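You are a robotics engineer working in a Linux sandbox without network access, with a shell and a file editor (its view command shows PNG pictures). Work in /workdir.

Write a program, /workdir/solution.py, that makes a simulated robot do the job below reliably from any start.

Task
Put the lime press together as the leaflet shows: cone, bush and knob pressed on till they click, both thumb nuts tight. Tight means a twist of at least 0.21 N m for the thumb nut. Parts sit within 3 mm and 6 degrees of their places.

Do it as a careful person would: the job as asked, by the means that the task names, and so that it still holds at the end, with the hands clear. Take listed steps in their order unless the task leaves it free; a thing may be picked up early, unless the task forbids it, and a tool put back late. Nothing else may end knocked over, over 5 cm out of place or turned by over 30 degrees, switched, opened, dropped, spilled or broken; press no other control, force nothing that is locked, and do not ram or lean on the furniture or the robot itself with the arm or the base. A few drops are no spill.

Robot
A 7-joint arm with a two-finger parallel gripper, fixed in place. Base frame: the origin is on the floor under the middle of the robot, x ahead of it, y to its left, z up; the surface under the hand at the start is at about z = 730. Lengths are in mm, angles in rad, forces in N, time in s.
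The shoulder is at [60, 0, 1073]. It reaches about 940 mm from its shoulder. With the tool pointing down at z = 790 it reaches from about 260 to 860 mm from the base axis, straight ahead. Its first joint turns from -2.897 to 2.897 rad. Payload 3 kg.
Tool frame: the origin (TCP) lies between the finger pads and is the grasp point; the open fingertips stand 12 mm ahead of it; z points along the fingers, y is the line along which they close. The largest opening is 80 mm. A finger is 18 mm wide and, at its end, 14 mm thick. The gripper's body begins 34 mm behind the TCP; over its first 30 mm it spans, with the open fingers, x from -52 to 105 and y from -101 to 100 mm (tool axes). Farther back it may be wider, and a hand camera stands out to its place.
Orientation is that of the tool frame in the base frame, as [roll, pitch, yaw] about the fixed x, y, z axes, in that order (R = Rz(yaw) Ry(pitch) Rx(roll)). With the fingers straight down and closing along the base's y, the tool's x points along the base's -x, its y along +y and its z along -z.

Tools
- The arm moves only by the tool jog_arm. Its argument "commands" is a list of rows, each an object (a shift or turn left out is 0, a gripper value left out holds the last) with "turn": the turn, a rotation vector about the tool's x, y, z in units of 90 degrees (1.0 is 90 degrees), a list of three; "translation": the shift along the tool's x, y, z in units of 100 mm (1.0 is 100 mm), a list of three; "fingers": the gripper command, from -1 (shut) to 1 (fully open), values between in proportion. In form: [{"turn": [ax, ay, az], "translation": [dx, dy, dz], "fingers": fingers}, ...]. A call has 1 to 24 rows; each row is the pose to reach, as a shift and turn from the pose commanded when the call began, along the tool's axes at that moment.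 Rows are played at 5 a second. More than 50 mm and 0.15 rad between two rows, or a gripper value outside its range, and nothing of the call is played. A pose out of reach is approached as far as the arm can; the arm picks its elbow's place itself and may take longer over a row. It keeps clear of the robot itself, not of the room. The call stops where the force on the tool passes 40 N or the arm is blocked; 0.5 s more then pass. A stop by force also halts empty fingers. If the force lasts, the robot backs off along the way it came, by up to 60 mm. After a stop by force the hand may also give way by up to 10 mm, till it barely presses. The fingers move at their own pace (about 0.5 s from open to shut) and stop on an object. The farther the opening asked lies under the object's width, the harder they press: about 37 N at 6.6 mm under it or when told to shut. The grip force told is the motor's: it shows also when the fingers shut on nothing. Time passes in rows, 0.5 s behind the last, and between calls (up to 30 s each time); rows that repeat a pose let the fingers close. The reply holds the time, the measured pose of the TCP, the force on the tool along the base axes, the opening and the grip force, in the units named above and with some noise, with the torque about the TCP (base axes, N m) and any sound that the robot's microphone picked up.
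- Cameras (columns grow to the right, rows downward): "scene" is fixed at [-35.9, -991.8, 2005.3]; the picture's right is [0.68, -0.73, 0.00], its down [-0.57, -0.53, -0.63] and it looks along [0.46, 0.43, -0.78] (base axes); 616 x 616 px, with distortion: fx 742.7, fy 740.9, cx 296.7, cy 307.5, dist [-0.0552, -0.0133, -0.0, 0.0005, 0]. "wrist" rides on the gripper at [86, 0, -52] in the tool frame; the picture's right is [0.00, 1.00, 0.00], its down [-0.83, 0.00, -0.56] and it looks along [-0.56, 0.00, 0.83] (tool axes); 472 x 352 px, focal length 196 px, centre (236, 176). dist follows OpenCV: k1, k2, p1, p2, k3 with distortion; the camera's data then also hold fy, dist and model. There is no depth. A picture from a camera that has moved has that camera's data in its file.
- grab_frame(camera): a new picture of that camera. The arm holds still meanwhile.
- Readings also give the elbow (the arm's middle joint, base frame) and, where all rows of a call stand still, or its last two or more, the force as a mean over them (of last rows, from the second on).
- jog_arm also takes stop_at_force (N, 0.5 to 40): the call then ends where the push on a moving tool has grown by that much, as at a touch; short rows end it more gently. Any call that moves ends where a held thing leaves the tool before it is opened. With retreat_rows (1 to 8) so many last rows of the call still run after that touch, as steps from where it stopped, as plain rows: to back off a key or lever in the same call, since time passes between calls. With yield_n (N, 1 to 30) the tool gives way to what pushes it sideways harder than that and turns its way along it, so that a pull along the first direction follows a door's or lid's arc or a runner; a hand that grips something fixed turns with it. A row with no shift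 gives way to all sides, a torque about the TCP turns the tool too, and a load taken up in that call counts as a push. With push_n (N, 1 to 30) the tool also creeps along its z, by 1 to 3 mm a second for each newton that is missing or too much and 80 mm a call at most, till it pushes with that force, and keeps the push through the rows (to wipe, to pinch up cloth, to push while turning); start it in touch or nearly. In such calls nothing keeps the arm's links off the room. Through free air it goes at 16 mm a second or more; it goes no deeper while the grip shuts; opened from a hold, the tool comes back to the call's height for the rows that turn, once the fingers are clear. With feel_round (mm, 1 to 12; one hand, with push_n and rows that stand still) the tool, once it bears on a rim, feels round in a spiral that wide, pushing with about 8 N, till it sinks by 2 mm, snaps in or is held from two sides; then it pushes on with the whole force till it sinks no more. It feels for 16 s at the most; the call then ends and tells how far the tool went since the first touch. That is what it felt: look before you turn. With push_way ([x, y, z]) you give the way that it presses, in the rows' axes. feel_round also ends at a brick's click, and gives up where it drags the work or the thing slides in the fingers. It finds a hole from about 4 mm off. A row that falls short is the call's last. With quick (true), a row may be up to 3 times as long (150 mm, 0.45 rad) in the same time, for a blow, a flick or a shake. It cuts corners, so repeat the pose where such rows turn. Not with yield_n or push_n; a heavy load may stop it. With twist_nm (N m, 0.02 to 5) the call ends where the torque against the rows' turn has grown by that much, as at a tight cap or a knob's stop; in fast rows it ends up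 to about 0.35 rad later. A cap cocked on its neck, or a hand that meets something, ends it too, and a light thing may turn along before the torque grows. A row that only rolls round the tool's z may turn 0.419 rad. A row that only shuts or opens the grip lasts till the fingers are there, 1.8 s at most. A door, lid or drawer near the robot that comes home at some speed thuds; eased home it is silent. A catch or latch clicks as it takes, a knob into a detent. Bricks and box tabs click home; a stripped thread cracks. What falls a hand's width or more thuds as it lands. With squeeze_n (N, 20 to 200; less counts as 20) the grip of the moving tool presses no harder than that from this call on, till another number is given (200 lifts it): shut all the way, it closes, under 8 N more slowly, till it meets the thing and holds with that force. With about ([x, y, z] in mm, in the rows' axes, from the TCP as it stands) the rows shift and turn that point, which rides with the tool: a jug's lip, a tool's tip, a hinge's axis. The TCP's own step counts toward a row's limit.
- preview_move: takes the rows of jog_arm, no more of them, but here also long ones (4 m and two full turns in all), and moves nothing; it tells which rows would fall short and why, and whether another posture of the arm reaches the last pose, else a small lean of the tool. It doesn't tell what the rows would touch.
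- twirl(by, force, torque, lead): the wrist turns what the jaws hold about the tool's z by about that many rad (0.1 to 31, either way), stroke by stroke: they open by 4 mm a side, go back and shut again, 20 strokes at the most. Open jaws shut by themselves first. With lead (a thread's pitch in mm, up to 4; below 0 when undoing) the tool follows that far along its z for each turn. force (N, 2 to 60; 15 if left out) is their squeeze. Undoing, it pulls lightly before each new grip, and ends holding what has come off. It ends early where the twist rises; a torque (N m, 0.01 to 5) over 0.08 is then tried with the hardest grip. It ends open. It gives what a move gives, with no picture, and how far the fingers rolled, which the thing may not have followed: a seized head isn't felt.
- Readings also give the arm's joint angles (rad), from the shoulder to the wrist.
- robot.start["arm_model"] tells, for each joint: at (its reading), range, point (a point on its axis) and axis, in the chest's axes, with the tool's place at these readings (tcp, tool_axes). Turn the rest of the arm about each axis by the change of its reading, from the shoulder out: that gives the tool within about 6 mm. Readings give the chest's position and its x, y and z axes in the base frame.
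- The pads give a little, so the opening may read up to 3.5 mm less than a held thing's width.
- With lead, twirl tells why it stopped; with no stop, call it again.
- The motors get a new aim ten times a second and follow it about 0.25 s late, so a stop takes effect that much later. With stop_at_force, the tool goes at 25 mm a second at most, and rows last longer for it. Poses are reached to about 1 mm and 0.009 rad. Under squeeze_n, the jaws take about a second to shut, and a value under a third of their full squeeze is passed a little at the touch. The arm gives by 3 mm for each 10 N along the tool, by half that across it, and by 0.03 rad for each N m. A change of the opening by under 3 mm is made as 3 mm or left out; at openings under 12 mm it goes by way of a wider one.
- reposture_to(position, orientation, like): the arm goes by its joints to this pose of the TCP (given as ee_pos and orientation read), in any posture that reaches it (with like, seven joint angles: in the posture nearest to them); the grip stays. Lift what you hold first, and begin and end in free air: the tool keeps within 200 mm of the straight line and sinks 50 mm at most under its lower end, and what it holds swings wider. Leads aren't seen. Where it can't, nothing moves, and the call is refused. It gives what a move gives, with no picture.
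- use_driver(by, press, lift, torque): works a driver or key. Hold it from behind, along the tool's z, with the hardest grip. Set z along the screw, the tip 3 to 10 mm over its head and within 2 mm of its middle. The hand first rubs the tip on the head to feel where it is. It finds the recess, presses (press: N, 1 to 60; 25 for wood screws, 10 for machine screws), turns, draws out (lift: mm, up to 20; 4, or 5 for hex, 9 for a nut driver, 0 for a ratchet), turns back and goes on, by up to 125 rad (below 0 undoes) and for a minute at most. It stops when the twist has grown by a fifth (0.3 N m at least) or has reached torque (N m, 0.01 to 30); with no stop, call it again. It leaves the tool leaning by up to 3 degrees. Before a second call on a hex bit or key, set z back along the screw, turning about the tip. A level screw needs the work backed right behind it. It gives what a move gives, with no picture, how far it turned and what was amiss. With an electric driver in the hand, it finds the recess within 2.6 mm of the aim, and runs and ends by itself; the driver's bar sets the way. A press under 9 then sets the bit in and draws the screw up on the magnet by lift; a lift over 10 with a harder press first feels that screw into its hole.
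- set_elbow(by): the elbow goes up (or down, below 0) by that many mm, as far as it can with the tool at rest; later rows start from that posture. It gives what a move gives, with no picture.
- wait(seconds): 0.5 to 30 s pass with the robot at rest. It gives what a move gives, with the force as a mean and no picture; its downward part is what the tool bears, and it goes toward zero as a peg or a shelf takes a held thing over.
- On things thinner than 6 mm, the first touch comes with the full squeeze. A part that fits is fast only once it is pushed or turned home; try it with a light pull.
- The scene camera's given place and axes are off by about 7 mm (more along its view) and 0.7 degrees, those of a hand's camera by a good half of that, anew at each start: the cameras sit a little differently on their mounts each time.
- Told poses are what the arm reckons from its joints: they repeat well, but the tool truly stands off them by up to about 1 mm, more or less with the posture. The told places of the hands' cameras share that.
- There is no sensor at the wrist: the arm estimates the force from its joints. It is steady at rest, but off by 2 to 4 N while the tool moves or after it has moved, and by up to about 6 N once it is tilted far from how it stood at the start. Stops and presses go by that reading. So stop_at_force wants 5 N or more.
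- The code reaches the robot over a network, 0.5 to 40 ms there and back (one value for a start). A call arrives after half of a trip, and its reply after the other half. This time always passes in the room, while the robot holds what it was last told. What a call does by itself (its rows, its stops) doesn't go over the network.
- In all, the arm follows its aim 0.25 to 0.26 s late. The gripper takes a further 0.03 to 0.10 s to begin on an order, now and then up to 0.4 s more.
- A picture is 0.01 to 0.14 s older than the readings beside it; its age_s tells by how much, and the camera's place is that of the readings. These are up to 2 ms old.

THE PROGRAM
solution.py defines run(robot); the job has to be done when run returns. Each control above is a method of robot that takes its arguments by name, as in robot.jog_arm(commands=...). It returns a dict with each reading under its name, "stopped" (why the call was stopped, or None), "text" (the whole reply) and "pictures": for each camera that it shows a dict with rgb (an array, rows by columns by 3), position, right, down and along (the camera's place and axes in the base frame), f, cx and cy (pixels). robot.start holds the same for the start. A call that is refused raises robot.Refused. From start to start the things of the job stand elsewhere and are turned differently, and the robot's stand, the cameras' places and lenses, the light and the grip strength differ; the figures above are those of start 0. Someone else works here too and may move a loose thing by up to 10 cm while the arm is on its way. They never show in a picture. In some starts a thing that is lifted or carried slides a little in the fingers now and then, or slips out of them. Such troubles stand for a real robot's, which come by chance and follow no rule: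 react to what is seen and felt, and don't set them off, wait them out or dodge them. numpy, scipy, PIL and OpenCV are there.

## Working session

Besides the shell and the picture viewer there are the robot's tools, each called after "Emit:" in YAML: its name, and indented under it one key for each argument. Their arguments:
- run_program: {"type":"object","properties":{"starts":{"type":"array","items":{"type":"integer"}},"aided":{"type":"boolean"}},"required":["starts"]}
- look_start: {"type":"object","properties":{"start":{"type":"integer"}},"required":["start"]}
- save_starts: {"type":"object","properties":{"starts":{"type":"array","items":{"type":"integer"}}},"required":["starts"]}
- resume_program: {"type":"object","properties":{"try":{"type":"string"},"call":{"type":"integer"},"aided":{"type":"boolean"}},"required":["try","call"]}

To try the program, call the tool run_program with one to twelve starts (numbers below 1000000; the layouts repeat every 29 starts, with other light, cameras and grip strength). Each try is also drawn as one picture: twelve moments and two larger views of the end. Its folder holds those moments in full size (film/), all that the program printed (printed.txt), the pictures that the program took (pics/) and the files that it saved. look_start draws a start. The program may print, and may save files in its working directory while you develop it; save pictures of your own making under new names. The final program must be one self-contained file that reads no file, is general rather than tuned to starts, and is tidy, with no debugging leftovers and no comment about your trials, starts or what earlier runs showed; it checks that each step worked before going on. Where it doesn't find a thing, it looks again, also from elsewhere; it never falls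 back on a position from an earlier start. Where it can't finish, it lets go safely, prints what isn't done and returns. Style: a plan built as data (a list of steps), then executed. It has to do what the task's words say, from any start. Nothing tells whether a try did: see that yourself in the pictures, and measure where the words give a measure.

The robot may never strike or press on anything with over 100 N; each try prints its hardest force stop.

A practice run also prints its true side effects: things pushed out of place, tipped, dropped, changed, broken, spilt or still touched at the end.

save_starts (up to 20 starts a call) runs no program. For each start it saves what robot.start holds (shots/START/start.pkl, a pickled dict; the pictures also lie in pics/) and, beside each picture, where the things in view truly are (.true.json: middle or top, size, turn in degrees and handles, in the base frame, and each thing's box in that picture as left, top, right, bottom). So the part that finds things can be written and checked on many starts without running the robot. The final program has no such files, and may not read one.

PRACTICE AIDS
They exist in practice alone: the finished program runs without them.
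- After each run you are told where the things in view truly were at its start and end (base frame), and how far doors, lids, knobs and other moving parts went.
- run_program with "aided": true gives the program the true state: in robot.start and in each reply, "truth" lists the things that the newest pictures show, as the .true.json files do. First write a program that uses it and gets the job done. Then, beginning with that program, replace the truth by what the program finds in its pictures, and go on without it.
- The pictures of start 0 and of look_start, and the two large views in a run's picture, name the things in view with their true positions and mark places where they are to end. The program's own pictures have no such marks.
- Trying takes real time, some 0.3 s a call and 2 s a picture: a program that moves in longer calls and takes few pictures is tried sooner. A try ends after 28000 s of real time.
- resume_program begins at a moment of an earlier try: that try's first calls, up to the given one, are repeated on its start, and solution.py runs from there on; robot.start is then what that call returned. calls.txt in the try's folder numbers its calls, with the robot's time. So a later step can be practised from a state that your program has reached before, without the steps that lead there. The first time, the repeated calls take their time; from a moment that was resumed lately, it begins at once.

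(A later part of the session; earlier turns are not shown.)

```bash
cd /workdir; cat dev/src/d_move.py dev/src/e_eye.py
```

```text
# ---------------------------------------------------------------- moving without touching

@dataclass(eq=False)
class Approach:
    """A tool pose, the hover pose that leads straight to it, and the arm's posture there."""
    goal: np.ndarray
    hover: np.ndarray
    posture: np.ndarray
    cost: float


class Mover:
    """Chooses and makes moves that keep the arm, the hand and its load clear of known bodies."""

    LEVERS = np.array([800, 800, 500, 550, 250, 250, 130])
    SWIVELS = (0, -0.45, 0.45, -0.9, 0.9)
    RISES = (0, 30, 60, 90, 120, 160, 220, 300)
    MARGINS = (16, 9, 4)

    def __init__(self, arm, bench):
        self.arm, self.bench, self.linkage = arm, bench, Linkage(arm.robot.start)
        self.load = self.grip = self.perch = self.target = None
        self.failures = []

    @property
    def ground(self):
        return [] if self.bench.site is None else [self.bench.ground]

    def obstacles(self, but=()):
        return [] if self.bench.site is None else [self.bench.surrounds, *self.bench.things((self.load, *but))]

    def hand_points(self, gap, laden=True):
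        points = [HAND_POINTS] + [solid.points for solid in finger_solids(gap)]
        if laden and self.load:
            points.append(apply(self.grip, self.load.shape.points))
        return np.vstack(points)

    def choose(self, goals, costs, gap, rises=0.0, close=(), least=3.0, onward=(0, 0, 0), limit=np.inf):
        """The cheapest of the goals that can be approached from a rise above it, or None.

        The hand may come very near the ground and the close bodies, and its load may touch them.
        It must also be free to make the onward shift from the goal, taking the close bodies along.
        Goals like those that have led to trouble cost more.
        """
        goals = np.array(goals)
        costs, rises = (np.broadcast_to(values, len(goals)) for values in (costs, rises))
        for failure in self.failures:
            costs = costs + np.exp(-np.square((goals - failure) / (0.6, 0.6, 0.6, 30)).sum((1, 2)))
        starts = [self.perch.posture, self.arm.posture] if self.perch else [self.arm.posture]
        hand, laden = self.hand_points(gap, laden=False), self.hand_points(gap)
        others = self.obstacles(but=close)

        def penalty(measure, batch, close=close):
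            checks = (others, laden), (close, hand), (self.ground, hand)
            room, near, above = (measure(batch, *check) for check in checks)
            fits = (room >= least) & (np.minimum(near, above) >= 0.8)
            return np.where(fits, 1.2 * ramp(room, 18, 3) ** 2 + 0.5 * ramp(near, 12, 1) ** 2, np.inf)

        best, shut_in = Approach(None, None, None, limit), set()
        for batch in np.array_split(np.argsort(costs), len(goals) // 32 + 1):
            if costs[batch[0]] > best.cost - 0.05:
                break
            batch = batch[costs[batch] + penalty(clearance, goals[batch]) < best.cost]
            if not len(batch):
                continue
            batch, swivels = (grid.ravel() for grid in np.meshgrid(batch, self.SWIVELS))
            postures, reached = self.linkage.reach(goals[batch], self.linkage.seeds(goals[batch], swivels))
            efforts = costs[batch] + 0.3 * np.abs(swivels) + 0.03 * norm(postures - self.arm.posture, axis=1)
            bounds = np.where(reached, efforts + penalty(self.linkage.clearance, postures), np.inf)
            for i in np.argsort(bounds):
                if bounds[i] >= best.cost - 0.05 or batch[i] in shut_in:
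                    continue
                goal, rise = goals[batch[i]], rises[batch[i]] * UP
                (up, can_rise), (on, can_shift) = (self.linkage.track(postures[i], way) for way in (rise, onward))
                total = efforts[i] + max(*penalty(self.linkage.clearance, up), *penalty(self.linkage.clearance, on, ()))
                if total < best.cost and can_rise.all() and can_shift.all():
                    if any(self.route(start, up[-1], laden) for start in starts):
                        best = Approach(goal, shifted(goal, rise), up[-1], total)
                    else:
                        shut_in.add(batch[i])
        return best if best.goal is not None else None

    def route(self, start, end, points):
        """A way between postures, or None: the shifts out from both ends, and the posture to swing to."""
        bodies = self.ground + self.obstacles()

        def room(postures):
            return self.linkage.clearance(postures, bodies, points)

        def exits(posture):
            inward = (self.linkage.shoulder - self.linkage.pose(posture)[:3, 3])[:2]
            options = []
            for way in (UP, np.append(0.6 * inward / norm(inward), 0.8)):
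                path, reached = self.linkage.track(posture, self.RISES[-1] * way)
                rooms = room(path)
                free = reached & (rooms >= min(3, rooms[0] - 1.5))
                options.append([(rise * way, path[rise // 10], rooms[rise // 10])
                                for rise in self.RISES if free[1:rise // 10 + 1].all()])
            return max(options, key=len)

        def is_free(first, last, margin):
            count = int(np.abs(first - last) @ self.LEVERS / max(margin, 6)) + 2
            return all(room(np.linspace(first, last, n)[1:-1]).min() >= margin for n in (8, count + 1))

        if room([start, end]).min() >= self.MARGINS[0] and is_free(start, end, self.MARGINS[0]):
            return np.zeros(3), np.zeros(3), end
        pairs = sorted(product(exits(start), exits(end)), key=lambda pair: norm([pair[0][0], pair[1][0]]))
        hemmed = max(min(up[2], down[2]) for up, down in pairs)
        for margin in self.MARGINS if hemmed > 5 else (hemmed - 1.5,):
            for up, down in pairs:
                if min(up[2], down[2]) >= margin and is_free(up[1], down[1], margin):
                    return up[0], down[0], down[1]
        return None

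    def travel(self, approach):
        """Goes to the approach's hover pose, by way of the perch if there is no nearer way."""
        points = self.hand_points(self.arm.gap)
        route = self.route(self.arm.posture, approach.posture, points)
        if route is None and self.perch not in (None, approach):
            self.travel(self.perch)
            route = self.route(self.arm.posture, approach.posture, points)
        self.target = approach.goal
        if route is None:
            raise Trouble("there is no free way for the arm")
        rise, sink, posture = route
        self.slide(shifted(self.arm.aim, rise))
        self.swing(shifted(approach.hover, sink), posture)
        self.slide(approach.hover)

    def swing(self, goal, posture):
        """Swings the joints to the posture, in halves wherever the tool's way or its tilt would bow."""
        postures = np.linspace(self.arm.posture, posture, 5)
        poses = self.linkage.links(postures)[:, 6] @ self.linkage.tool
        chord = np.linspace(poses[0], poses[-1], 5)
        ups = chord[:, 2, :3] / norm(chord[:, 2, :3], axis=1, keepdims=True)
        if norm((poses - chord)[2, :3, 3]) < 120 and norm(poses[:, 2, :3] - ups, axis=1).max() < 0.04:
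            try:
                return self.check(self.arm.swing(goal, posture))
            except Refusal:
                if np.abs(posture - postures[2]).max() < 0.1:
                    return self.slide(goal)
        self.swing(poses[2], postures[2])
        return self.swing(goal, posture)

    def slide(self, goal, step=30.0):
        if not np.allclose(goal, self.arm.aim):
            self.check(self.arm.slide(goal, step))

    def feel(self, goal, force=8.0, within=0.0):
        """Moves gently towards the goal; tells whether it got there, or within so much, before a touch."""
        finished = self.arm.slide(goal, 4.0, stop_at_force=force)
        self.check_load()
        return finished or norm((self.arm.pose - goal)[:3, 3]) < within

    def check(self, finished):
        self.check_load()
        if not finished:
            raise Trouble(f"a move ended early: {self.arm.state['stopped']}")

    def check_load(self):
        if self.load and (self.arm.gap < 4 or self.arm.stopped_by("left the tool")):
            lost, self.load = self.load, None
            lost.pose = None
            raise Trouble(f"the {lost.name} slipped out of the fingers")


# ---------------------------------------------------------------- seeing

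HUES = {"green": (140, 45), "gold": (43, 12), "orange": (22, 9), "red": (0, 11)}


def camera_frame(shot):
    pose = np.eye(4)
    pose[:3] = np.transpose([shot["right"], shot["down"], shot["along"], shot["position"]])
    return pose


def sample(image, pixels):
    """An image's values at an array (rows, columns, 2) of pixels."""
    pixels = pixels.astype(np.float32)
    return cv2.remap(image, pixels[..., 0], pixels[..., 1], cv2.INTER_LINEAR, borderMode=cv2.BORDER_REPLICATE)


@dataclass
class Outline:
    """Points on a body's visible edges: in its own frame, in the picture, and their outward normals."""
    points: np.ndarray
    pixels: np.ndarray
    normals: np.ndarray
    paints: np.ndarray


class Picture:
    """A picture of the hand camera, balanced so that the board is white."""

    def __init__(self, shot, eye, gap):
        self.eye, self.hand = eye, camera_frame(shot) @ inv(eye.told_mount)
        self.focal, self.centre = shot["f"], np.array([shot["cx"], shot["cy"]])
        self.size = np.array(shot["rgb"].shape[1::-1])
        self.blinds = [Body(Shape(PALM, *finger_solids(gap)), self.hand)]
        rgb = shot["rgb"].astype(np.float32) + 1
        light = rgb.mean(2)
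        bright = light >= np.median(light)
        cast = np.median(rgb[bright] / light[bright, None], axis=0)
        self.colour = (rgb / cast / np.percentile(light, 85)).astype(np.float32)
        self.grain = float(np.median(np.sqrt(np.square(np.gradient(self.smooth, axis=1)).mean(2))))

    @property
    def smooth(self):
        return cv2.GaussianBlur(self.colour, (0, 0), 0.7)

    @property
    def camera(self):
        return self.hand @ self.eye.mount

    def pixels(self, seen):
        """Pixels of points given in the camera's frame."""
        return seen[..., :2] / np.maximum(seen[..., 2:], 1) * self.focal + self.centre

    def project(self, points):
        return self.pixels(apply(inv(self.camera), points))

    def rays(self, pixels):
        return np.c_[(pixels - self.centre) / self.focal, np.ones(len(pixels))] @ self.camera[:3, :3].T

    def inside(self, pixels, border=3):
        return ((pixels > border) & (pixels < self.size - 1 - border)).all(-1)

    def depths(self, pixels, bodies):
        """How deep in the picture the nearest of the bodies lies at each pixel."""
        eye, rays = self.camera[:3, 3], self.rays(pixels)
        return np.min([body.entry(eye, rays) for body in bodies], axis=0)

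    def shows(self, body, others):
        """The share of the body that is in the picture and not hidden by the hand or the others."""
        seen = apply(inv(self.camera) @ body.pose, body.shape.points[::5])
        pixels = self.pixels(seen)
        clear = self.depths(pixels, [*self.blinds, *others]) > seen[:, 2]
        return np.mean(clear & self.inside(pixels) & (seen[:, 2] > 20))

    def silhouette(self, bodies, grow=2):
        mask = np.zeros(self.size[::-1], np.uint8)
        for body in bodies:
            for solid in body.shape.solids:
                seen = apply(inv(self.camera) @ body.pose, solid.points)
                if (seen[:, 2] > 5).any():
                    hull = cv2.convexHull(self.pixels(seen[seen[:, 2] > 5]).round().astype(np.int32))
                    cv2.fillConvexPoly(mask, hull, 1)
        return cv2.dilate(mask, np.ones((2 * grow + 1,) * 2, np.uint8)) > 0

    @cached_property
    def paints(self):
        """For each paint, how well each pixel matches it."""
        hue, saturation, value = cv2.split(cv2.cvtColor(self.smooth, cv2.COLOR_RGB2HSV))
        vivid = ramp(saturation * value / (value + 0.06), 0.18, 0.36)
        maps = {name: vivid * ramp(np.abs((hue - middle + 180) % 360 - 180), 1.3 * span, 0.8 * span)
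                for name, (middle, span) in HUES.items()}
        maps["dark"] = ramp(np.log(value), -0.25, -1.6) * (1 - vivid)
        maps["steel"] = (1 - vivid) * ramp(value, 0.2, 0.34)
        return maps

    def evidence(self, paint, others):
        """A map of the paint; for steel, maps of the edges in eight directions that the others don't explain."""
        if paint != "steel":
            return self.paints[paint]
        right, down = np.gradient(self.smooth, axis=(1, 0))
        across = [np.sqrt(np.square(x * right + y * down).mean(2)) for x, y, _ in ring(1, 0, count=16)[:8].tolist()]
        maps = [ramp(across[i] - across[i - 4], 0.5 * self.grain, 2 * self.grain + 0.012) for i in range(8)]
        maps = np.array([edges - cv2.blur(edges, (15, 15)) for edges in maps])
        maps[:, self.silhouette([*self.blinds, *others])] = 0.1
        return maps

    def trace(self, seen, spacing):
        """Samples the hull of points in the camera's frame: the points, pixels and outward normals."""
        seen = seen[seen[:, 2] > 8]
        if len(seen) < 3:
            return np.zeros((0, 3)), np.zeros((0, 2)), np.zeros((0, 2))
        first = seen[cv2.convexHull(self.pixels(seen).astype(np.float32), returnPoints=False)[:, 0]]
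        second = np.roll(first, -1, axis=0)
        sides = self.pixels(second) - self.pixels(first)
        lengths = norm(sides, axis=1) + 1e-9
        ends = np.cumsum(lengths)
        marks = np.arange(spacing / 2, ends[-1], spacing)
        side = np.searchsorted(ends, marks)
        first, second = first[side], second[side]
        part = (1 - (ends[side] - marks) / lengths[side])[:, None]
        part = part * first[:, 2:] / (part * first[:, 2:] + (1 - part) * second[:, 2:])
        points = first + part * (second - first)
        pixels, normals = self.pixels(points), sides[side, ::-1] * (1, -1) / lengths[side, None]
        keep = self.inside(pixels)
        return points[keep], pixels[keep], normals[keep]

    def outline(self, body, others=None, spacing=2.0):
        """The body's edges that neither itself nor, if given, the hand and the others hide."""
        relative = inv(self.camera) @ body.pose
        eye = inv(relative)[:3, 3]
        rims = [rim for rim in body.shape.rims if rim.facing * (eye[2] - rim.points[0, 2]) > 0.2 * norm(eye)]
        pieces = []
        for piece in (*body.shape.solids, *rims):
            seen, pixels, normals = self.trace(apply(relative, piece.points), spacing)
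            rays = self.rays(pixels + 2 * normals) @ body.pose[:3, :3]
            keep = np.ones(len(seen), bool)
            for solid in body.shape.solids:
                if solid is not piece:
                    keep &= solid.entry(eye, rays) >= (np.inf if solid.paint == piece.paint else seen[:, 2] - 6)
            pieces.append((seen[keep], pixels[keep], normals[keep], np.full(keep.sum(), piece.paint, object)))
        seen, pixels, normals, paints = (np.concatenate(column) for column in zip(*pieces))
        keep = np.ones(len(seen), bool)
        if others is not None:
            for offset in (-1.5, 2.5):
                keep &= self.depths(pixels + offset * normals, [*self.blinds, *others]) > seen[:, 2] - 1
        return Outline(apply(inv(relative), seen[keep]), pixels[keep], normals[keep], paints[keep])

    def find_edges(self, outline, reach):
        """Looks along the outline's normals: the likeliest edge pixel on each, and its quality."""
        steps = np.arange(-reach - 2, reach + 2.1, 0.5)
        lines = outline.pixels[:, None] + steps[:, None] * outline.normals[:, None]
        along = outline.normals[:, None, ::-1] * (1, -1)
        values = np.mean([sample(self.colour, lines + side * along) for side in (-0.8, 0, 0.8)], axis=0)
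        slope = np.sqrt(np.square(values[:, 3:-1] + values[:, 4:] - values[:, 1:-3] - values[:, :-4]).mean(2)) / 3
        before, peak, after = slope[:, 1:-3], slope[:, 2:-2], slope[:, 3:-1]
        quality = ramp(peak, self.grain, 2 * self.grain + 0.04) * (peak >= before) * (peak >= after)
        for paint in set(outline.paints) - {"steel"}:
            rows = outline.paints == paint
            inner = -4 * values[rows].mean(2) if paint == "hole" else sample(self.paints[paint], lines[rows])
            quality[rows] *= ramp(inner[:, :-8] - inner[:, 8:], 0, 0.5)
        steps = steps[4:-4]
        best = np.arange(len(lines)), np.argmax(quality * peak ** 0.3 * np.exp(-0.5 * (steps / reach) ** 2), axis=1)
        before, peak, after = before[best], peak[best], after[best]
        fine = np.clip((before - after) / np.minimum(before - 2 * peak + after, -1e-6) / 4, -0.25, 0.25)
        return outline.pixels + (steps[best[1]] + fine)[:, None] * outline.normals, quality[best]


class Eye:
    """The hand camera: where it sits, and fitting bodies to its pictures."""

    def __init__(self, arm):
        self.arm = arm
        self.mount = self.told_mount = inv(arm.pose) @ camera_frame(arm.robot.start["pictures"]["wrist"])
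        self.bleed = 0.25

    def snap(self):
        return Picture(self.arm.robot.grab_frame(camera="wrist")["pictures"]["wrist"], self, self.arm.gap)

    def calibrate(self, stand, pictures):
        """Learns the camera's place from the pads and its turn from the stand; tells the stand's pose."""
        turn = 0.01, 0.01, 0.01
        pose = self.fit(stand, (10, 10, 0, 0, 0, 0.05), pictures, [], (12, 8, 5, 3, 2, 1.5, 1.5), (5, 5, 5, *turn, 0.3))
        from_hand = [copy(picture) for picture in pictures]
        for picture in from_hand:
            picture.hand = np.eye(4)
        self.fit(Body(pads(self.arm.gap), np.eye(4)), np.zeros(6), from_hand, None, slack=(1, 1, 1, 0, 0, 0, 0))
        stand = Body(stand.shape, pose)
        return self.fit(stand, (10, 10, 1, 0, 0, 0.05), pictures, [], (3, 2, 1.5, 1.5), (0, 0, 0, *turn, 0))

    def fit(self, body, spread, pictures, others, reaches=(4, 2.5, 1.5), slack=(0,) * 7):
        """The pose near the body's at which its edges lie on those in the pictures.

        The spread tells how far it may be shifted along, and turned about, its own axes. The slack
        tells the same for the camera in the tool's frame, and for the bleeding of light across edges.
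        """
        mount, bleed, pivot = self.mount, self.bleed, body.shape.middle
        ways = np.diag([*spread, *slack])
        ways = ways[ways.any(1)]

        def model(values):
            change = values @ ways
            return (body.pose @ frame(pivot + change[:3], change[3:6]) @ frame(-pivot),
                    frame(change[6:9], change[9:12]) @ mount, bleed + change[12])

        def misses(pose, mount, bleed):
            return np.concatenate([
                ((picture.pixels(apply(inv(picture.hand @ mount) @ pose, outline.points)) - edges)
                 * outline.normals).sum(1) - bleed * np.where(outline.paints == "hole", 0, 1)
                for picture, outline, edges, _ in found])

        values, pose, unit = np.zeros(len(ways)), body.pose, np.eye(len(ways))
        for reach in reaches:
            outlines = [(picture, picture.outline(Body(body.shape, pose), others)) for picture in pictures]
            found = [(picture, outline, *picture.find_edges(outline, reach))
                     for picture, outline in outlines if len(outline.points)]
            if not found:
                break
            quality = np.concatenate([item[3] for item in found])
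            miss = misses(*model(values))
            rates = np.transpose([(misses(*model(values + 0.01 * way)) - miss) / 0.01 for way in unit])
            step = np.zeros(len(values))
            for scale in (reach, reach / 2, reach / 4, reach / 4):
                weights = 3 * quality / (1 + ((miss + rates @ step) / scale) ** 2)
                step = -np.linalg.solve(rates.T * weights @ rates + unit, rates.T @ (weights * miss) + values)
            values = values + step
            pose, self.mount, self.bleed = model(values)
        return pose

    @staticmethod
    def sweep(body, shifts, views):
        """Roughly how well the body's outline suits the views (pictures with their evidence) at each shift."""
        total, count = np.zeros(len(shifts)), 0.5
        for picture, evidence in views:
            depth = apply(inv(picture.camera), body.middle)[2]
            if depth < 40 or not picture.inside(picture.project(body.middle), 0):
                continue
            scale = picture.focal / depth
            outline = picture.outline(body, spacing=scale * body.shape.radius / 9)
            painted = outline.paints == body.shape.paint
            if painted.sum() < 10:
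                continue
            pixels = picture.project(apply(body.pose, outline.points) + shifts[:, None])
            if body.shape.paint == "steel":
                direction = np.round(heading(outline.normals.T) * 8 / PI).astype(int) % 8
                column, row = np.moveaxis(np.clip(pixels.round().astype(int), 0, picture.size - 1), -1, 0)
                match = evidence[direction, row, column]
            else:
                margin = (1 + 2 * scale) * outline.normals
                match = (sample(evidence, pixels - margin) - sample(evidence, pixels + margin))[:, painted]
            total, count = total + match.mean(1, dtype=float), count + 1
        return total / count

    def likeness(self, body, pictures, others):
        """From 0 to 1, how well the pictures bear out the body: by its edges and by its paint."""
        matched, due, shared, covered = 0.0, 1e-6, 0.0, 1e-6
        paint = body.shape.paint
        for picture in pictures:
            outline = picture.outline(body, others)
            if len(outline.points) < 8:
                continue
            found, quality = picture.find_edges(outline, 1.5)
            miss = ((outline.pixels - found) * outline.normals).sum(1) - self.bleed
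            matched += quality @ np.exp(-0.5 * (miss / 0.8) ** 2)
            due += np.where(outline.paints == "hole", 0.6, 1).sum()
            painted = Body(Shape(*(s for s in body.shape.solids if s.paint == paint)), body.pose)
            extent = picture.project(apply(body.pose, painted.shape.points))
            low, high = extent.min(0), extent.max(0)
            low, high = low - 0.2 * (high - low), high + 0.2 * (high - low)
            grid = np.stack(np.meshgrid(*np.linspace(low, high, 22).T), axis=-1).reshape(-1, 2)
            grid = grid[picture.inside(grid)]
            if not len(grid):
                continue
            depth = picture.depths(grid, [painted])
            clear = picture.depths(grid, [*picture.blinds, *others]) >= depth
            own, match = np.isfinite(depth)[clear], sample(picture.paints[paint], grid[:, None])[clear, 0]
            shared += match[own].sum()
            covered += own.sum() + (0 if paint == "steel" else match[~own].sum())
        by_chance = 0.2 if paint == "steel" else 0
        return float(ramp(matched / due * (shared / covered) ** 0.5, by_chance, 1))
```

```bash
cd /workdir; cat dev/src/f_find.py dev/src/g_scout.py
```

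```text
# ---------------------------------------------------------------- finding things in pictures

def likeliest(*options):
    return max(options, key=lambda option: option[0])


class Finder:
    """Works out from pictures where parts are and which way up."""

    AREA = (-370, 160), (-490, 470)
    SURE = 0.5

    def __init__(self, eye, bench):
        self.eye, self.bench = eye, bench

    def patches(self, part, pictures):
        """The likeliest spots for a painted part: where all pictures show its paint."""
        step = 6.0
        grid = apply(self.bench.site, lattice(*(np.arange(*span, step) for span in (*self.AREA, (-6, 220)))))
        total, count = np.zeros(grid.shape[:3]), np.full(grid.shape[:3], 0.7)
        masks = [other for other in self.bench.things(but=[part]) if other.shape.paint != "green" or not part.round]
        for picture in pictures:
            pixels = picture.project(grid).reshape(len(grid), -1, 2)
            hidden = picture.silhouette([*picture.blinds, *masks])
            clear = picture.inside(pixels) & (sample(hidden.astype(np.float32), pixels) < 0.5)
            total += (clear * sample(picture.paints[part.shape.paint], pixels)).reshape(total.shape)
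            count += clear.reshape(total.shape)
        width = 0.4 * part.shape.radius / step
        spot, around = (ndimage.gaussian_filter(total / count, (w, w, 0.7)) for w in (width, 3 * width))
        match = (spot - around) * np.linspace(1, 0.5, grid.shape[2])
        peaks = (match == ndimage.maximum_filter(match, (5, 5, 9))) & (match > 0.25 * match.max())
        return grid[peaks][np.argsort(-match[peaks])[:8]]

    def guesses(self, part, spot, tilt, resting, reach):
        """Poses of the part at a tilt and all spins: at the spot, or resting on the bench below it."""
        fineness = 24 / reach if resting and part.round else 0.5
        count = 1 if part.round and tilt % 180 == 0 else max(12, int(fineness * part.shape.radius))
        for spin in np.arange(count if part.round else count // 2) * 2 * PI / count:
            pose = frame(spot, spin * UP) @ frame(turn=(tilt * DEG, 0, 0)) @ frame(-part.shape.middle)
            lowest = apply(pose, part.shape.points)[:, 2].min()
            for level in self.bench.levels(spot, 45) if resting else [lowest]:
                yield shifted(pose, (level - lowest) * UP)

    def locate(self, part, spots, pictures, tilts, resting, reach=24):
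        """The pose near one of the spots, from one of the tilts, that suits the pictures best, and how well."""
        others = self.bench.things(but=[part])
        views = [(picture, picture.evidence(part.shape.paint, others)) for picture in pictures]
        across = np.arange(-reach, reach + 1, 3)
        shifts = lattice(across, across, [0] if resting else np.arange(-12, 13, 4)).reshape(-1, 3)
        flat = resting and tilts == part.ends
        solids = [self.bench.surrounds] + (others if part.shape.paint == "steel" else [])
        starts = []
        for spot, tilt in product(spots, tilts):
            chance = (1 if flat else 0.85) * (1 - tilt / 3600)
            for pose in self.guesses(part, spot, tilt, resting, reach):
                scores = self.eye.sweep(Body(part.shape, pose), shifts, views)
                body = Body(part.shape, shifted(pose, shifts[scores.argmax()]))
                if all(solid.distance(body.middle[None])[0] > 4 for solid in solids):
                    credit = chance * (0.7 if any(norm(body.middle - miss) < 40 for miss in part.misses) else 1)
                    starts.append((scores.max() * credit, body, credit))
        spread = (5, 5, 2, 0, 0) if flat else (5, 5, 5, 0.3, 0.3)
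        best, tried = (0.0, None), []
        for _, start, chance in sorted(starts, key=lambda option: -option[0]):
            if len(tried) < 8 and sum(norm(start.middle - middle) < 40 for middle in tried) < max(2, 6 / len(spots)):
                tried.append(start.middle)
                pose = self.eye.fit(start, (*spread, 0.15 * (not part.round)), pictures, others, (6, 4, 3, 2, 1.5))
                body = Body(part.shape, pose)
                shown = ramp(sum(picture.shows(body, others) for picture in pictures), 0.2, 0.9)
                likeness = chance * shown * self.support(body, others) * self.eye.likeness(body, pictures, others)
                best = likeliest(best, (likeness, pose))
        return best

    def examine(self, part, spots, pictures):
        """The part's pose near one of the spots, whichever way it is turned, and how well it suits the pictures."""
        best = self.locate(part, spots, pictures, part.ends, resting=True)
        if best[0] > self.SURE:
            spots = [apply(best[1], part.shape.middle)]
        elif part.round:
            best = likeliest(best, self.locate(part, spots, pictures, (part.lies,), resting=True))
        tilts = (*part.ends, 20, 45, part.lies, 135) if part.round else part.ends
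        return likeliest(best, self.locate(part, spots, pictures, tilts, resting=False))

    def search(self, part, pictures):
        """The part's pose anywhere on the bench, and how well it suits the pictures."""
        if part.shape.paint != "steel":
            return self.examine(part, self.patches(part, pictures), pictures)
        tiles = apply(self.bench.site, lattice(*(np.arange(*span, 90) + 45 for span in self.AREA), [0])).reshape(-1, 3)
        best = self.locate(part, tiles, pictures, part.ends, resting=True, reach=45)
        if best[0] < self.SURE:
            perches = apply(self.bench.stand.pose, [50 * UP, 140 * UP, (0, -POST_Y, 190), (0, POST_Y, 190)])
            best = likeliest(best, self.locate(part, perches, pictures, (0, 20, 40), resting=False, reach=33))
        if best[0] < self.SURE:
            best = likeliest(best, self.locate(part, tiles, pictures, (part.lies,), resting=True, reach=45))
        return best

    def settle(self, part, pictures):
        """The part's pose, made level if it is as good as standing on the bench."""
        axis = part.pose[:3, 2]
        level = frame(turn=np.cross(axis, UP) * np.sign(axis[2]))[:3, :3]
        pose = frame(part.middle)
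        pose[:3, :3] = level @ part.pose[:3, :3]
        pose = pose @ frame(-part.shape.middle)
        above = min((part.middle[2] - part.shape.middle[2] - z for z in self.bench.levels(part.middle)), key=abs)
        if abs(axis[2]) < np.cos(5 * DEG) or abs(above) > 3.5:
            return part.pose
        start, spread = Body(part.shape, shifted(pose, -above * UP)), (3, 3, 0, 0, 0, 0 if part.round else 0.03)
        return self.eye.fit(start, spread, pictures, self.bench.things(but=[part]))

    def support(self, body, others):
        """1 for a body that rests on something, less for one that floats or is sunk in the bench."""
        points = apply(body.pose, body.shape.points)
        above = min(self.bench.ground.distance(points).min(), self.bench.surrounds.distance(points).min() + 4)
        gap = min([above] + [max(other.distance(points).min() - 5, 0) for other in others])
        return 0.5 + 0.5 * np.exp(-0.5 * (gap / 3) ** 2)

    def recheck(self, part, pictures):
        """The part's pose if it has shifted a little at most, and how well that suits the pictures."""
        others = self.bench.things(but=[part])
        tilted = 0.1 < tilt_of(part.pose) < PI - 0.1
        spread = (1, 1, 1, 0, 0, 0) if tilted else (3, 3, 0, 0, 0, 0 if part.round else 0.03)
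        pose = self.eye.fit(part, spread, pictures, others, (6, 3, 2, 1.5))
        return self.eye.likeness(Body(part.shape, pose), pictures, others), pose

    def stand(self, pictures):
        """The stand's pose, facing away from the robot, and how well it suits the pictures."""
        grid = lattice(*[np.arange(-1100, 1100, 10)] * 2, [self.bench.top])[:, :, 0]
        views, green = [(picture, picture.paints["green"]) for picture in pictures], np.zeros(grid.shape[:2])
        for picture, evidence in views:
            pixels = picture.project(grid + 14 * UP)
            green += sample(evidence, pixels) * picture.inside(pixels)
        green = ndimage.gaussian_filter(green, 4)
        peaks = (green == ndimage.maximum_filter(green, 11)) & (green > 0.15)
        shifts = lattice(*[np.arange(-60, 61, 4)] * 2, [0]).reshape(-1, 3)
        starts = []
        for spot, turn in product(grid[peaks][np.argsort(-green[peaks])[:3]], np.arange(-12, 12) * PI / 24):
            body = Body(STAND, frame(spot, (heading(spot) + turn) * UP))
            scores = self.eye.sweep(body, shifts, views)
            starts.append((scores.max(), shifted(body.pose, shifts[scores.argmax()])))
        best = (0.0, None)
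        for _, pose in sorted(starts, key=lambda option: -option[0])[:5]:
            load = [Body(part.shape, pose @ inv(self.bench.stand.pose) @ part.pose) for part in self.bench.press[1:]]
            pose = self.eye.fit(Body(STAND, pose), (8, 8, 0, 0, 0, 0.1), pictures, load, (6, 3, 2, 1.5))
            best = likeliest(best, (self.eye.likeness(Body(STAND, pose), pictures, load), pose))
        return best


# ---------------------------------------------------------------- looking about

class Scout:
    """Takes the hand camera to where it can see, and keeps the model of the bench true."""

    FOUND, FOUND_AGAIN = 0.3, 0.2

    def __init__(self, mover):
        self.mover, self.arm, self.bench = mover, mover.arm, mover.bench
        self.eye = Eye(self.arm)
        self.finder = Finder(self.eye, self.bench)
        self.surveys = 0

    def look_from(self, *poses):
        """Pictures from those of the tool poses that can be reached."""
        pictures = []
        for pose in poses:
            approach = self.mover.choose([pose], 0, self.arm.gap, least=10)
            if approach:
                self.mover.travel(approach)
                pictures.append(self.eye.snap())
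        return pictures

    def look_at(self, body, count=2):
        """Close pictures of a body from different sides."""
        distance, points = 170 + 1.2 * body.shape.radius, apply(body.pose, body.shape.points[::7])
        blinds = self.mover.obstacles(but=[body])
        goals, costs, yaws = [], [], []
        for yaw, lean, scale in product(np.arange(12) * PI / 6, (0, 15 * DEG), (1, 1.3, 1.7)):
            camera = hand_frame((0, 0, 0), yaw, lean) @ self.eye.mount
            spot = body.middle - scale * distance * camera[:3, 2]
            hidden = np.mean(np.min([blind.entry(spot, points - spot) for blind in blinds], axis=0) < 1)
            goals.append(hand_frame(spot - camera[:3, 3], yaw, lean))
            costs.append(scale + lean + 3 * hidden)
            yaws.append(yaw)
        pictures = []
        for _ in range(count):
            approach = self.mover.choose(goals, costs, self.arm.gap, least=16)
            if approach is None:
                raise Trouble("there is no place to look from")
            self.mover.travel(approach)
            pictures.append(self.eye.snap())
            costs = costs + 2 * np.exp(-(wrap(np.array(yaws) - heading(-approach.goal[:3, 0])) / 0.9) ** 2)
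        return pictures

    def find_bench(self):
        """Finds the stand from high up, and with it the bench that it stands on."""
        scene, shoulder = self.arm.robot.start["pictures"]["scene"], self.mover.linkage.shoulder
        eye, along = np.array(scene["position"]), np.array(scene["along"])
        ahead = heading(eye + along * (BOARD_TOP - eye[2]) / along[2] - shoulder)
        self.mover.slide(shifted(self.arm.aim, (1100 - self.arm.aim[2, 3]) * UP))
        for radius, turn in product((380, 470), (0, 0.5, -0.5, 1.0, -1.0)):
            pose = frame(shoulder, (ahead + turn) * UP) @ hand_frame((radius, 0, 100), 0)
            self.mover.perch = self.mover.choose([pose], 0, self.arm.gap)
            pictures = self.look_from(pose)
            likeness, pose = self.finder.stand(pictures)
            note('bench', round(likeness, 2))
            if likeness > 0.22:
                self.bench.set_site(pose)
                return pictures
        raise Trouble("the stand can't be found")

    def survey(self):
        """Pictures of the whole bench, from other places each time."""
        back, side, yaw = ((-170, 260, 0), (-110, 200, 0.5), (-230, 230, -0.5))[self.surveys % 3]
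        self.surveys += 1
        self.mover.travel(self.mover.perch)
        if not self.mover.load:
            self.arm.set_gap(80)
        return self.look_from(*(self.bench.site @ hand_frame((back, y, 350), yaw * np.sign(y - 1), -12 * DEG)
                                for y in (-side, 0, side)))

    def begin(self):
        """Finds the stand, calibrates the camera on it, and finds the parts."""
        wide = self.find_bench() + self.survey()
        site = self.bench.site
        wide += self.look_from(*(site @ hand_frame((0, 0, 290), yaw) for yaw in np.arange(-1, 3) * PI / 2))
        near = self.look_from(*(site @ hand_frame((0, side * POST_Y, 205), yaw)
                                for side, yaw in ((1, PI / 2), (1, 0), (-1, 0), (-1, -PI / 2))))
        self.bench.set_site(self.eye.calibrate(self.bench.stand, wide + near))
        self.find_lost(wide)

    def find_lost(self, pictures):
        """Looks in the pictures for every loose part whose place isn't known."""
        lost = [part for part in self.bench.parts if part.pose is None]
        for part in sorted(lost, key=lambda part: (part.shape.paint in ("steel", "dark"), -part.shape.radius)):
            likeness, pose = self.finder.search(part, pictures)
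            note('find', part.name, round(likeness, 2), part if pose is None else Body(part.shape, pose))
            part.pose = pose if likeness > self.FOUND else None

    def review(self, pictures, but):
        """Finds anew the loose parts that should be in the last picture but aren't."""
        picture = pictures[-1]
        for part in self.bench.things(but=[but, *self.bench.press]):
            if picture.shows(part, self.bench.things(but=[part])) > 0.8:
                likeness, _ = self.finder.recheck(part, [picture])
                note('review', part.name, round(likeness, 2)) if likeness < 0.35 else None
                if likeness < 0.12:
                    part.pose = None

    def inspect(self, part):
        """Finds out from close by just how a loose part lies."""
        for turn in range(7):
            if part.pose is None:
                self.find_lost(self.survey() if turn % 3 else self.look_at(self.bench.stand, 3))
                continue
            aimed, pictures = part.middle, self.look_at(part)
            again = part.shape.paint != "steel" and any(norm(miss - aimed) < 20 for miss in part.misses)
            part.misses = tuple(miss for miss in part.misses if norm(miss - aimed) > 60)
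            likeness, pose = self.finder.examine(part, [aimed], pictures)
            note('inspect', part.name, round(likeness, 2), part if pose is None else Body(part.shape, pose))
            part.pose = pose if likeness > (self.FOUND_AGAIN if again else self.FOUND) else None
            part.misses = (*part.misses, aimed) if part.pose is None else ()
            self.review(pictures, but=part)
            if any(other.pose is None for other in self.bench.parts):
                self.find_lost(pictures)
            if part.pose is not None and norm(part.middle - aimed) < 25:
                part.pose = self.finder.settle(part, pictures)
                return
        raise Trouble(f"the {part.name} can't be found")

    def track_press(self, pictures, focus=(0, 0, 0)):
        """Measures where the stand is now, most truly at a point of its frame."""
        stand = self.bench.stand
        others = self.bench.things(but=[stand, self.mover.load])
        rough = Body(STAND, self.eye.fit(stand, (6, 6, 0, 0, 0, 0.06), pictures, others, reaches=(12, 8, 4, 2.5)))
        fits = [Body(STAND, self.eye.fit(start, (0.8, 0.8, 0.5, 0.002, 0.002, 0.01), pictures, others, (2, 1.5, 1.5)))
                for start in (stand, rough)]
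        scores = [self.eye.likeness(body, pictures, others) for body in fits]
        if max(scores) < 0.2:
            raise Trouble("the stand isn't where it was")
        best = fits[scores[1] > 1.15 * scores[0]].pose
        point = apply(best, focus)
        pose = frame((*point[:2], self.bench.top + focus[2]), heading(best[:3, 0]) * UP) @ frame(np.negative(focus))
        note('track', np.round(scores, 2), (inv(stand.pose) @ pose)[:2, 3], round(heading((inv(stand.pose) @ pose)[:3, 0]) / DEG, 2), 'rough', (inv(stand.pose) @ rough.pose)[:2, 3], pose[:2, 3]) if max(scores) < 0.35 or norm((pose - stand.pose)[:2, 3]) > 1.2 else None
        self.bench.move_press(pose)

    def take_stock(self):
        """Looks over the whole bench and finds whatever isn't where it was."""
        pictures, stand = self.survey(), self.bench.stand
        likeness, pose = self.finder.stand(pictures)
        before = self.eye.likeness(stand, pictures, self.bench.press[1:])
        note('stock', round(before, 2), round(likeness, 2), None if pose is None else (inv(stand.pose) @ pose)[:2, 3])
        if likeness > max(0.22, 1.3 * before):
            self.bench.move_press(pose)
        for part in self.bench.things(but=[self.mover.load, *self.bench.press]):
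            if self.finder.recheck(part, pictures)[0] < 0.15:
                part.pose = None
        self.find_lost(pictures)
```

```bash
cd /workdir; cat dev/src/h_hands.py
```

```text
# ---------------------------------------------------------------- handling parts

class Hands:
    """Picks parts up and sets them down."""

    LEANS = -55 * DEG, 28 * DEG
    STRAIGHT = 3 * DEG
    DRAG_PUSH = 8

    def __init__(self, scout):
        self.scout, self.mover, self.arm = scout, scout.mover, scout.arm
        self.bench, self.eye = scout.bench, scout.eye
        self.stand_place = None

    @staticmethod
    def opening(part):
        return min(80, max(part.width + 16, 34))

    def grasps(self, part):
        """Tool poses that grip the part, and their costs: least where it needs no second grip."""
        tilt, axes = tilt_of(part.pose), shifted(part.pose, -part.pose[:3, 3])
        spins, twists, asides = (0, PI), (0,), (0, 4, -4) if np.sin(tilt) > 0.14 else (0,)
        if part.round:
            axes = frame(turn=heading(part.pose[:3, 2]) * UP) @ frame(turn=(0, tilt, 0))
            spins, twists = np.arange(24) * PI / 12, (0, 8, -8, 16, -16) if np.sin(tilt) > 0.14 else (0,)
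        goals, costs = [], []
        for spin, twist, skew in product(spins, np.multiply(twists, DEG), np.arange(-175, 180, 7) * DEG):
            hand = axes @ frame(turn=spin * UP) @ frame(turn=(twist, 0, 0)) @ hand_frame((0, 0, 0), 0, skew)
            roll = abs(hand[2, 1])
            if tilt_of(hand) < 109 * DEG or roll > 0.52:
                continue
            heights, back = ((part.hold,), 0) if abs(skew) < 30 * DEG else (part.waists, 4)
            left = abs(skew - np.clip(skew, *self.LEANS))
            cost = 0.5 * abs(skew) + 6 * left + 4 * abs(twist) + 3 * roll
            for (rank, height), span, rise, aside in product(enumerate(heights), part.spans, (0, 2, 4, 7), asides):
                point = apply(part.pose, (span, 0, height)) + rise * UP + apply(hand, (aside, 0, -back))
                goals.append(shifted(hand, point))
                costs.append(cost + 2 * bool(skew or span) + 0.15 * (rise + abs(aside)) + 0.5 * rank + abs(span) / 35)
        return goals, costs

    def grasp(self, part, limit=np.inf):
        """The best approach for gripping the part, or None."""
        goals, costs = self.grasps(part)
        if not goals:
            return None
        rises = part.top + 50 - np.array(goals)[:, 2, 3]
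        near = [part] + [body for body in self.bench.press if body.distance(part.middle[None])[0] < 35]
        return self.mover.choose(goals, costs, self.opening(part), rises, close=near, limit=limit)

    def reach_for(self, part, approach):
        """Goes to the hover pose and looks once more; tells how far the part is from where it was seen."""
        self.mover.travel(approach)
        likeness, pose = self.scout.finder.recheck(part, [self.eye.snap()])
        shift = Body(part.shape, pose).middle - part.middle
        note('hover', round(likeness, 2), shift, 'cost', round(approach.cost, 2), 'lean', round((PI - tilt_of(approach.goal)) / DEG))
        if likeness < 0.2 or norm(shift) > 5:
            part.pose = part.pose if part.seat else None
            raise Trouble(f"the {part.name} isn't where it was")
        part.pose = pose
        self.mover.slide(shifted(approach.hover, shift))
        return shift

    def pick(self, part, approach):
        if approach is None:
            raise Trouble(f"the {part.name} can't be reached")
        self.arm.set_gap(self.opening(part))
        if not self.mover.feel(shifted(approach.goal, self.reach_for(part, approach)), 10, within=4):
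            raise Trouble(f"the fingers met something on the way to the {part.name}")
        self.arm.set_gap(0)
        note('gap', self.arm.gap)
        if not part.width - 7 < self.arm.gap < part.width + 4:
            self.arm.set_gap(self.opening(part))
            part.pose = None
            raise Trouble(f"the fingers missed the {part.name}")
        self.hold(part)
        tops = [body.top for body in self.bench.press if body.distance(part.middle[None])[0] < 6]
        if not self.mover.feel(shifted(self.arm.aim, (30 + max([part.top, *tops]) - part.top) * UP), 14):
            self.release()
            raise Trouble(f"the {part.name} is stuck")
        self.check_grip(self.eye.snap())

    def crowding(self, part, spots):
        """Roughly how hard it would be to grip the part at each of the spots."""
        spots = np.array(spots)
        room = np.min([body.distance(spots, 200) for body in self.mover.obstacles(but=[part])], axis=0)
        far = norm((spots - self.mover.linkage.shoulder)[:, :2], axis=1)
        return 2 * ramp(room, 160, 30) + 3 * ramp(far, 660, 860)

    def pulls(self, part):
        """Shifts that take the part along the bench past everything else, the best first, and if that frees it."""
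        start, level = part.pose, self.bench.levels(part.middle)
        points, others = apply(start, part.shape.points), self.mover.obstacles(but=[part])
        options, lengths = [], (2.4 * part.shape.girth,) if part.rolls else (40, 80, 120)
        for pull in np.vstack([ring(length, 0, count=16) for length in lengths]):
            way = np.array([frame(shift) for shift in spaced(0.3 * pull, pull, 10)])
            if self.bench.levels(part.middle + pull) == level and clearance(way, others, points).min() > 4:
                options.append([self.crowding(part, [part.middle + pull])[0], pull])
        options, frees = sorted(options, key=lambda option: option[0])[:12], False
        for option in options:
            part.pose = shifted(start, option[1])
            approach = self.grasp(part, limit=4)
            option[0] += approach.cost if approach else 5
            frees = frees or approach is not None
        part.pose = start
        return [pull for _, pull in sorted(options, key=lambda option: option[0])], frees

    def put_aside(self, part):
        """Sets a loose part down at the front of the board."""
        self.scout.inspect(part)
        self.pick(part, self.grasp(part))
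        self.stage(back=-60 - part.shape.radius)

    def make_room(self, part):
        """Moves the nearest loose neighbour of the part away; tells whether there was one to move."""
        others = self.bench.things(but=[part, *self.bench.press])
        gaps = {other: part.distance(apply(other.pose, other.shape.points)).min() for other in others}
        for other in sorted(others, key=gaps.get):
            if gaps[other] < 90 and self.grasp(other):
                self.put_aside(other)
                return True
        return False

    def in_way(self, shift, but):
        """The loose parts that the stand would run into."""
        way = np.array([shifted(self.bench.stand.pose, step) for step in spaced(0.1 * shift, shift, 10)])
        others = self.bench.things(but=[but, *self.bench.press])
        return [other for other in others if clearance(way, [other], STAND.points).min() < 3]

    def slide_stand(self, shift, past=None):
        """Slides the stand sideways by a post, best the leading one, held low down so that it doesn't tip."""
        for other in self.in_way(shift, past):
            self.put_aside(other)
        stand = self.bench.stand
        self.scout.track_press(self.scout.look_at(stand))
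        ways = product((-POST_Y, POST_Y), (60, 75, 90), np.arange(24) * PI / 12, (-80, -70, -60))
        goals = [hand_frame(apply(stand.pose, (0, y, z)), yaw, lean * DEG) for y, z, yaw, lean in ways]
        spots = np.array(goals)[:, :3, 3] - stand.pose[:3, 3]
        costs = spots[:, 2] / 50 + (spots @ shift < 0)
        approach = self.mover.choose(goals, costs, 80, STUD_TOP + 40 - spots[:, 2], self.bench.press, onward=shift)
        if approach is None:
            raise Trouble("the stand can't be reached")
        self.arm.set_gap(80)
        self.mover.travel(approach)
        if not self.mover.feel(approach.goal, 12, within=3):
            raise Trouble("the fingers met something on the way to the stand")
        self.arm.set_gap(0)
        self.mover.slide(shifted(self.arm.aim, 2 * UP))
        held, start = self.arm.gap > 7, self.arm.pose
        arrived = held and self.mover.feel(shifted(self.arm.aim, shift), 30, within=10)
        note('slid', shift, held, arrived, self.arm.gap, self.arm.state['contact_force'], self.arm.state['stopped'], (inv(stand.pose) @ approach.goal)[:3, 2:].ravel())
        moved = (self.arm.pose - start)[:3, 3] * (1, 1, 0)
        self.bench.move_press(shifted(stand.pose, moved))
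        self.mover.slide(shifted(self.arm.aim, -2 * UP))
        self.arm.set_gap(80)
        self.mover.slide(shifted(approach.hover, moved))
        self.scout.track_press(self.scout.look_at(stand))
        if not arrived:
            raise Trouble("the stand doesn't slide")

    def uncover(self, part):
        """Slides the stand aside if the part lies behind it; tells whether it did."""
        stand = self.bench.stand
        behind, across, _ = apply(inv(stand.pose), part.middle)
        if behind < 60 or abs(across) > 150:
            return False
        shifts = [(across + side * 210) * self.bench.site[:3, 1] for side in (-1, 1)]
        if self.stand_place is None:
            self.stand_place = stand.middle
        self.slide_stand(min(shifts, key=lambda shift: norm(shift) + 150 * len(self.in_way(shift, part))), past=part)
        return True

    def restore_stand(self):
        """Slides the stand back to where it stood, if it has been slid aside."""
        if self.stand_place is not None and norm(self.stand_place - self.bench.stand.middle) > 15:
            self.slide_stand((self.stand_place - self.bench.stand.middle) * (1, 1, 0))
        self.stand_place = None

    def touches(self, part, pull):
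        """Tool poses with the shut fingertips on the part, where the pull won't tip it, and their costs."""
        tips = np.vstack([solid.points for solid in finger_solids(0)])
        if part.round:
            offsets = [-0.5 * part.shape.girth * pull / norm(pull)]
        else:
            offsets = [along * part.pose[:3, 0] for along in (-25, 25, -48, 48)]
        goals, costs = [], []
        for yaw, lean, roll in product(np.arange(24) * PI / 12, (-45, -30, -15, 0, 10, 20, 28), range(-30, 31, 10)):
            hand = hand_frame((0, 0, 0), yaw, lean * DEG, roll * DEG)
            edge = apply(hand, tips)
            edge = edge[edge[:, 2] < edge[:, 2].min() + 0.1].mean(0)
            for offset in offsets:
                spot = apply(part.pose, part.shape.belly) + offset + 100 * UP
                spot[2] -= min(part.entry(spot, -UP[None])[0], 100)
                goals.append(shifted(hand, spot + 2 * UP - edge))
                costs.append(norm(offset) / 60 + abs(lean) / 40 + abs(roll) / 20)
        return goals, costs

    def draw_out(self, part, pulls):
        """Slides the part, with the fingertips on its top, by the first of the pulls that the arm can make, if any."""
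        for pull in pulls:
            approach = self.mover.choose(*self.touches(part, pull), 0, 50, close=[part], onward=pull)
            if approach:
                break
        else:
            return False
        self.arm.set_gap(0)
        goal = shifted(approach.goal, self.reach_for(part, approach))
        self.mover.slide(shifted(goal, 12 * UP))
        if self.mover.feel(shifted(goal, -16 * UP), 6):
            raise Trouble(f"the fingertips missed the {part.name}")
        note('draw', pull, self.arm.pose[:3, 3] - goal[:3, 3], self.arm.state['contact_force'])
        self.arm.push_down(self.DRAG_PUSH)
        note('pressing', self.arm.state['contact_force'], self.arm.pose[:3, 3])
        self.arm.push_down(self.DRAG_PUSH, pull)
        note('drawn', self.arm.state['contact_force'], self.arm.pose[:3, 3], self.arm.state['stopped'])
        part.pose = shifted(part.pose, 0.6 * pull if part.rolls else pull)
        self.mover.failures.append(approach.goal)
        self.mover.slide(shifted(self.arm.aim, 40 * UP))
        return True

    def bring_in_reach(self, part, turn):
        """Does what it can for a part that can't be gripped where it lies, in another way at each turn."""
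        pulls, frees = self.pulls(part)
        draw, clear = partial(self.draw_out, pulls=pulls[turn:] + pulls[:turn]), self.make_room
        remedies = [draw, clear] if frees else [clear, draw]
        remedies.insert(2 if turn < 4 else 0, self.uncover)
        if not any(remedy(part) for remedy in remedies):
            raise Trouble(f"the {part.name} can't be reached")

    def hold(self, part):
        """Takes the part as the load: centred and squared between the pads."""
        grip = inv(self.arm.pose) @ part.pose
        tilt = np.arctan2(grip[0, 2], grip[2, 2])
        middle = apply(grip, part.shape.middle) * (1, 0, 1)
        self.mover.load = part
        self.mover.grip = frame(middle, (0, tilt, 0)) @ frame(-part.shape.middle)

    @property
    def skew(self):
        """How far the load is turned in the fingers from hanging straight."""
        return PI - tilt_of(self.mover.grip)

    def check_grip(self, picture):
        """Measures where the load sits in the fingers, allowing that it may have slid or turned."""
        part = self.mover.load
        part.pose = picture.hand @ self.mover.grip
        spin, far = 0 if part.round else 0.004, (10, 6, 4, 2.5, 1.5)
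        slack = np.ptp(part.shape.points[:, 2]) - part.hold + FINGERTIP
        guesses = [(1, 0, (1.5, 0.4, 0, 0, 0, spin), (4, 2.5, 1.5)), (0.75, 0, (4, 0.4, 4, 0, 0.2, spin), far)]
        guesses += [(0.85, slid, (0.2, 0.4, 4, 0, 0.01, spin), far) for slid in np.arange(0, slack, 7)]
        fits = []
        for chance, slid, spread, reaches in guesses:
            start = Body(part.shape, shifted(part.pose, -slid * UP))
            body = Body(part.shape, self.eye.fit(start, spread, [picture], [], reaches))
            aside = norm((body.middle - part.middle)[:2])
            fits.append(((chance - 0.25 * ramp(aside, 1.8, 3)) * self.eye.likeness(body, [picture], []), body))
        likeness, body = max(fits, key=lambda fit: fit[0])
        note('grip', np.round([f[0] for f in fits], 2), *(np.r_[(inv(picture.hand) @ p)[:3, 3], wrap(np.arctan2(*(inv(picture.hand) @ p)[[0, 2], 2]) - PI) / DEG] for p in (part.pose, body.pose))) if body is not fits[0][1] or likeness < 0.45 else None
        if likeness > 0.1:
            part.pose, self.mover.grip = body.pose, inv(picture.hand) @ body.pose
        picture.blinds.append(Body(part.shape, part.pose))

    def release(self):
        part = self.mover.load
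        part.pose, self.mover.load = self.arm.pose @ self.mover.grip, None
        self.arm.set_gap(min(80, part.width + 12))

    def stage(self, back=-20):
        """Sets the load down on a free spot, no farther back than given, as near to upright as it can."""
        self.check_grip(self.eye.snap())
        part, grip, site = self.mover.load, self.mover.grip, self.bench.site
        spots = apply(site, lattice(np.arange(-150, back, 30), np.arange(-330, 331, 30), [10])).reshape(-1, 3)
        room = np.min([body.distance(spots, 200) for body in self.mover.obstacles()], axis=0) - part.shape.radius
        prices = 2 * ramp(room, 130, 20) + norm(spots - self.arm.pose[:3, 3], axis=1) / 600
        prices += 3 * ramp(norm(spots[:, :2], axis=1), 700, 800) + 10 * (room < 20)
        straight = np.arctan2(-grip[0, 2], -grip[2, 2])
        rests = (0, 0), (PI / 2, 4), (-PI / 2, 4), (PI, 8)
        misses = np.arange(-20, 21, 4) * DEG if part.round else (0,)
        goals, costs = [], []
        for i, yaw, (rest, price), miss in product(np.argsort(prices)[:8], np.arange(8) * PI / 4, rests, misses):
            lean = wrap(straight + rest + miss)
            if abs(lean) < 75 * DEG:
                hand = hand_frame((0, 0, 0), yaw, lean)
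                points = apply(hand @ grip, part.shape.points)
                foot = (*apply(hand @ grip, part.shape.middle)[:2], points[:, 2].min())
                goals.append(shifted(hand, (*spots[i, :2], self.bench.top + 0.5) - np.array(foot)))
                costs.append(prices[i] + price + 9 * abs(miss))
        approach = self.mover.choose(goals, costs, min(80, part.width + 12), 25, least=8) if goals else None
        if approach is None:
            raise Trouble(f"there is no place to set the {part.name} down")
        note('stage', approach.goal[:3, 3], 'cost', round(approach.cost, 2), 'tilt', round(tilt_of(approach.goal @ grip) / DEG))
        self.mover.travel(approach)
        self.mover.feel(approach.goal, 6)
        self.release()
        self.mover.slide(shifted(self.arm.aim, 40 * UP))

    def turn_over(self, part):
        """Turns a part over whose two faces look alike, standing it on its end in between."""
        self.scout.inspect(part)
        part.pose = part.pose @ frame(2 * part.shape.middle, (PI, 0, 0))
        for _ in range(4):
            if tilt_of(part.pose) > PI / 4:
                self.pick(part, self.grasp(part))
                self.stage()

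    def let_go(self):
        """Lowers the load till it rests on whatever is below, and leaves it there."""
        self.mover.feel(shifted(self.arm.aim, (self.bench.top - self.arm.aim[2, 3]) * UP))
        self.release()
        self.mover.slide(shifted(self.arm.aim, 60 * UP))

    def fetch(self, part):
        """Gets the part to hang straight in the fingers, setting it down in between if need be."""
        for turn in range(8):
            self.scout.inspect(part)
            approach = self.grasp(part)
            if approach is None:
                self.bring_in_reach(part, turn)
                continue
            self.pick(part, approach)
            if self.stand_place is not None:
                self.stage(back=-60 - part.shape.radius)
                self.restore_stand()
            elif self.skew > 2 * self.STRAIGHT or abs(apply(self.mover.grip, part.hold * UP)[0]) > 15:
                self.stage()
            else:
                return
        raise Trouble(f"the {part.name} can't be gripped upright")
```

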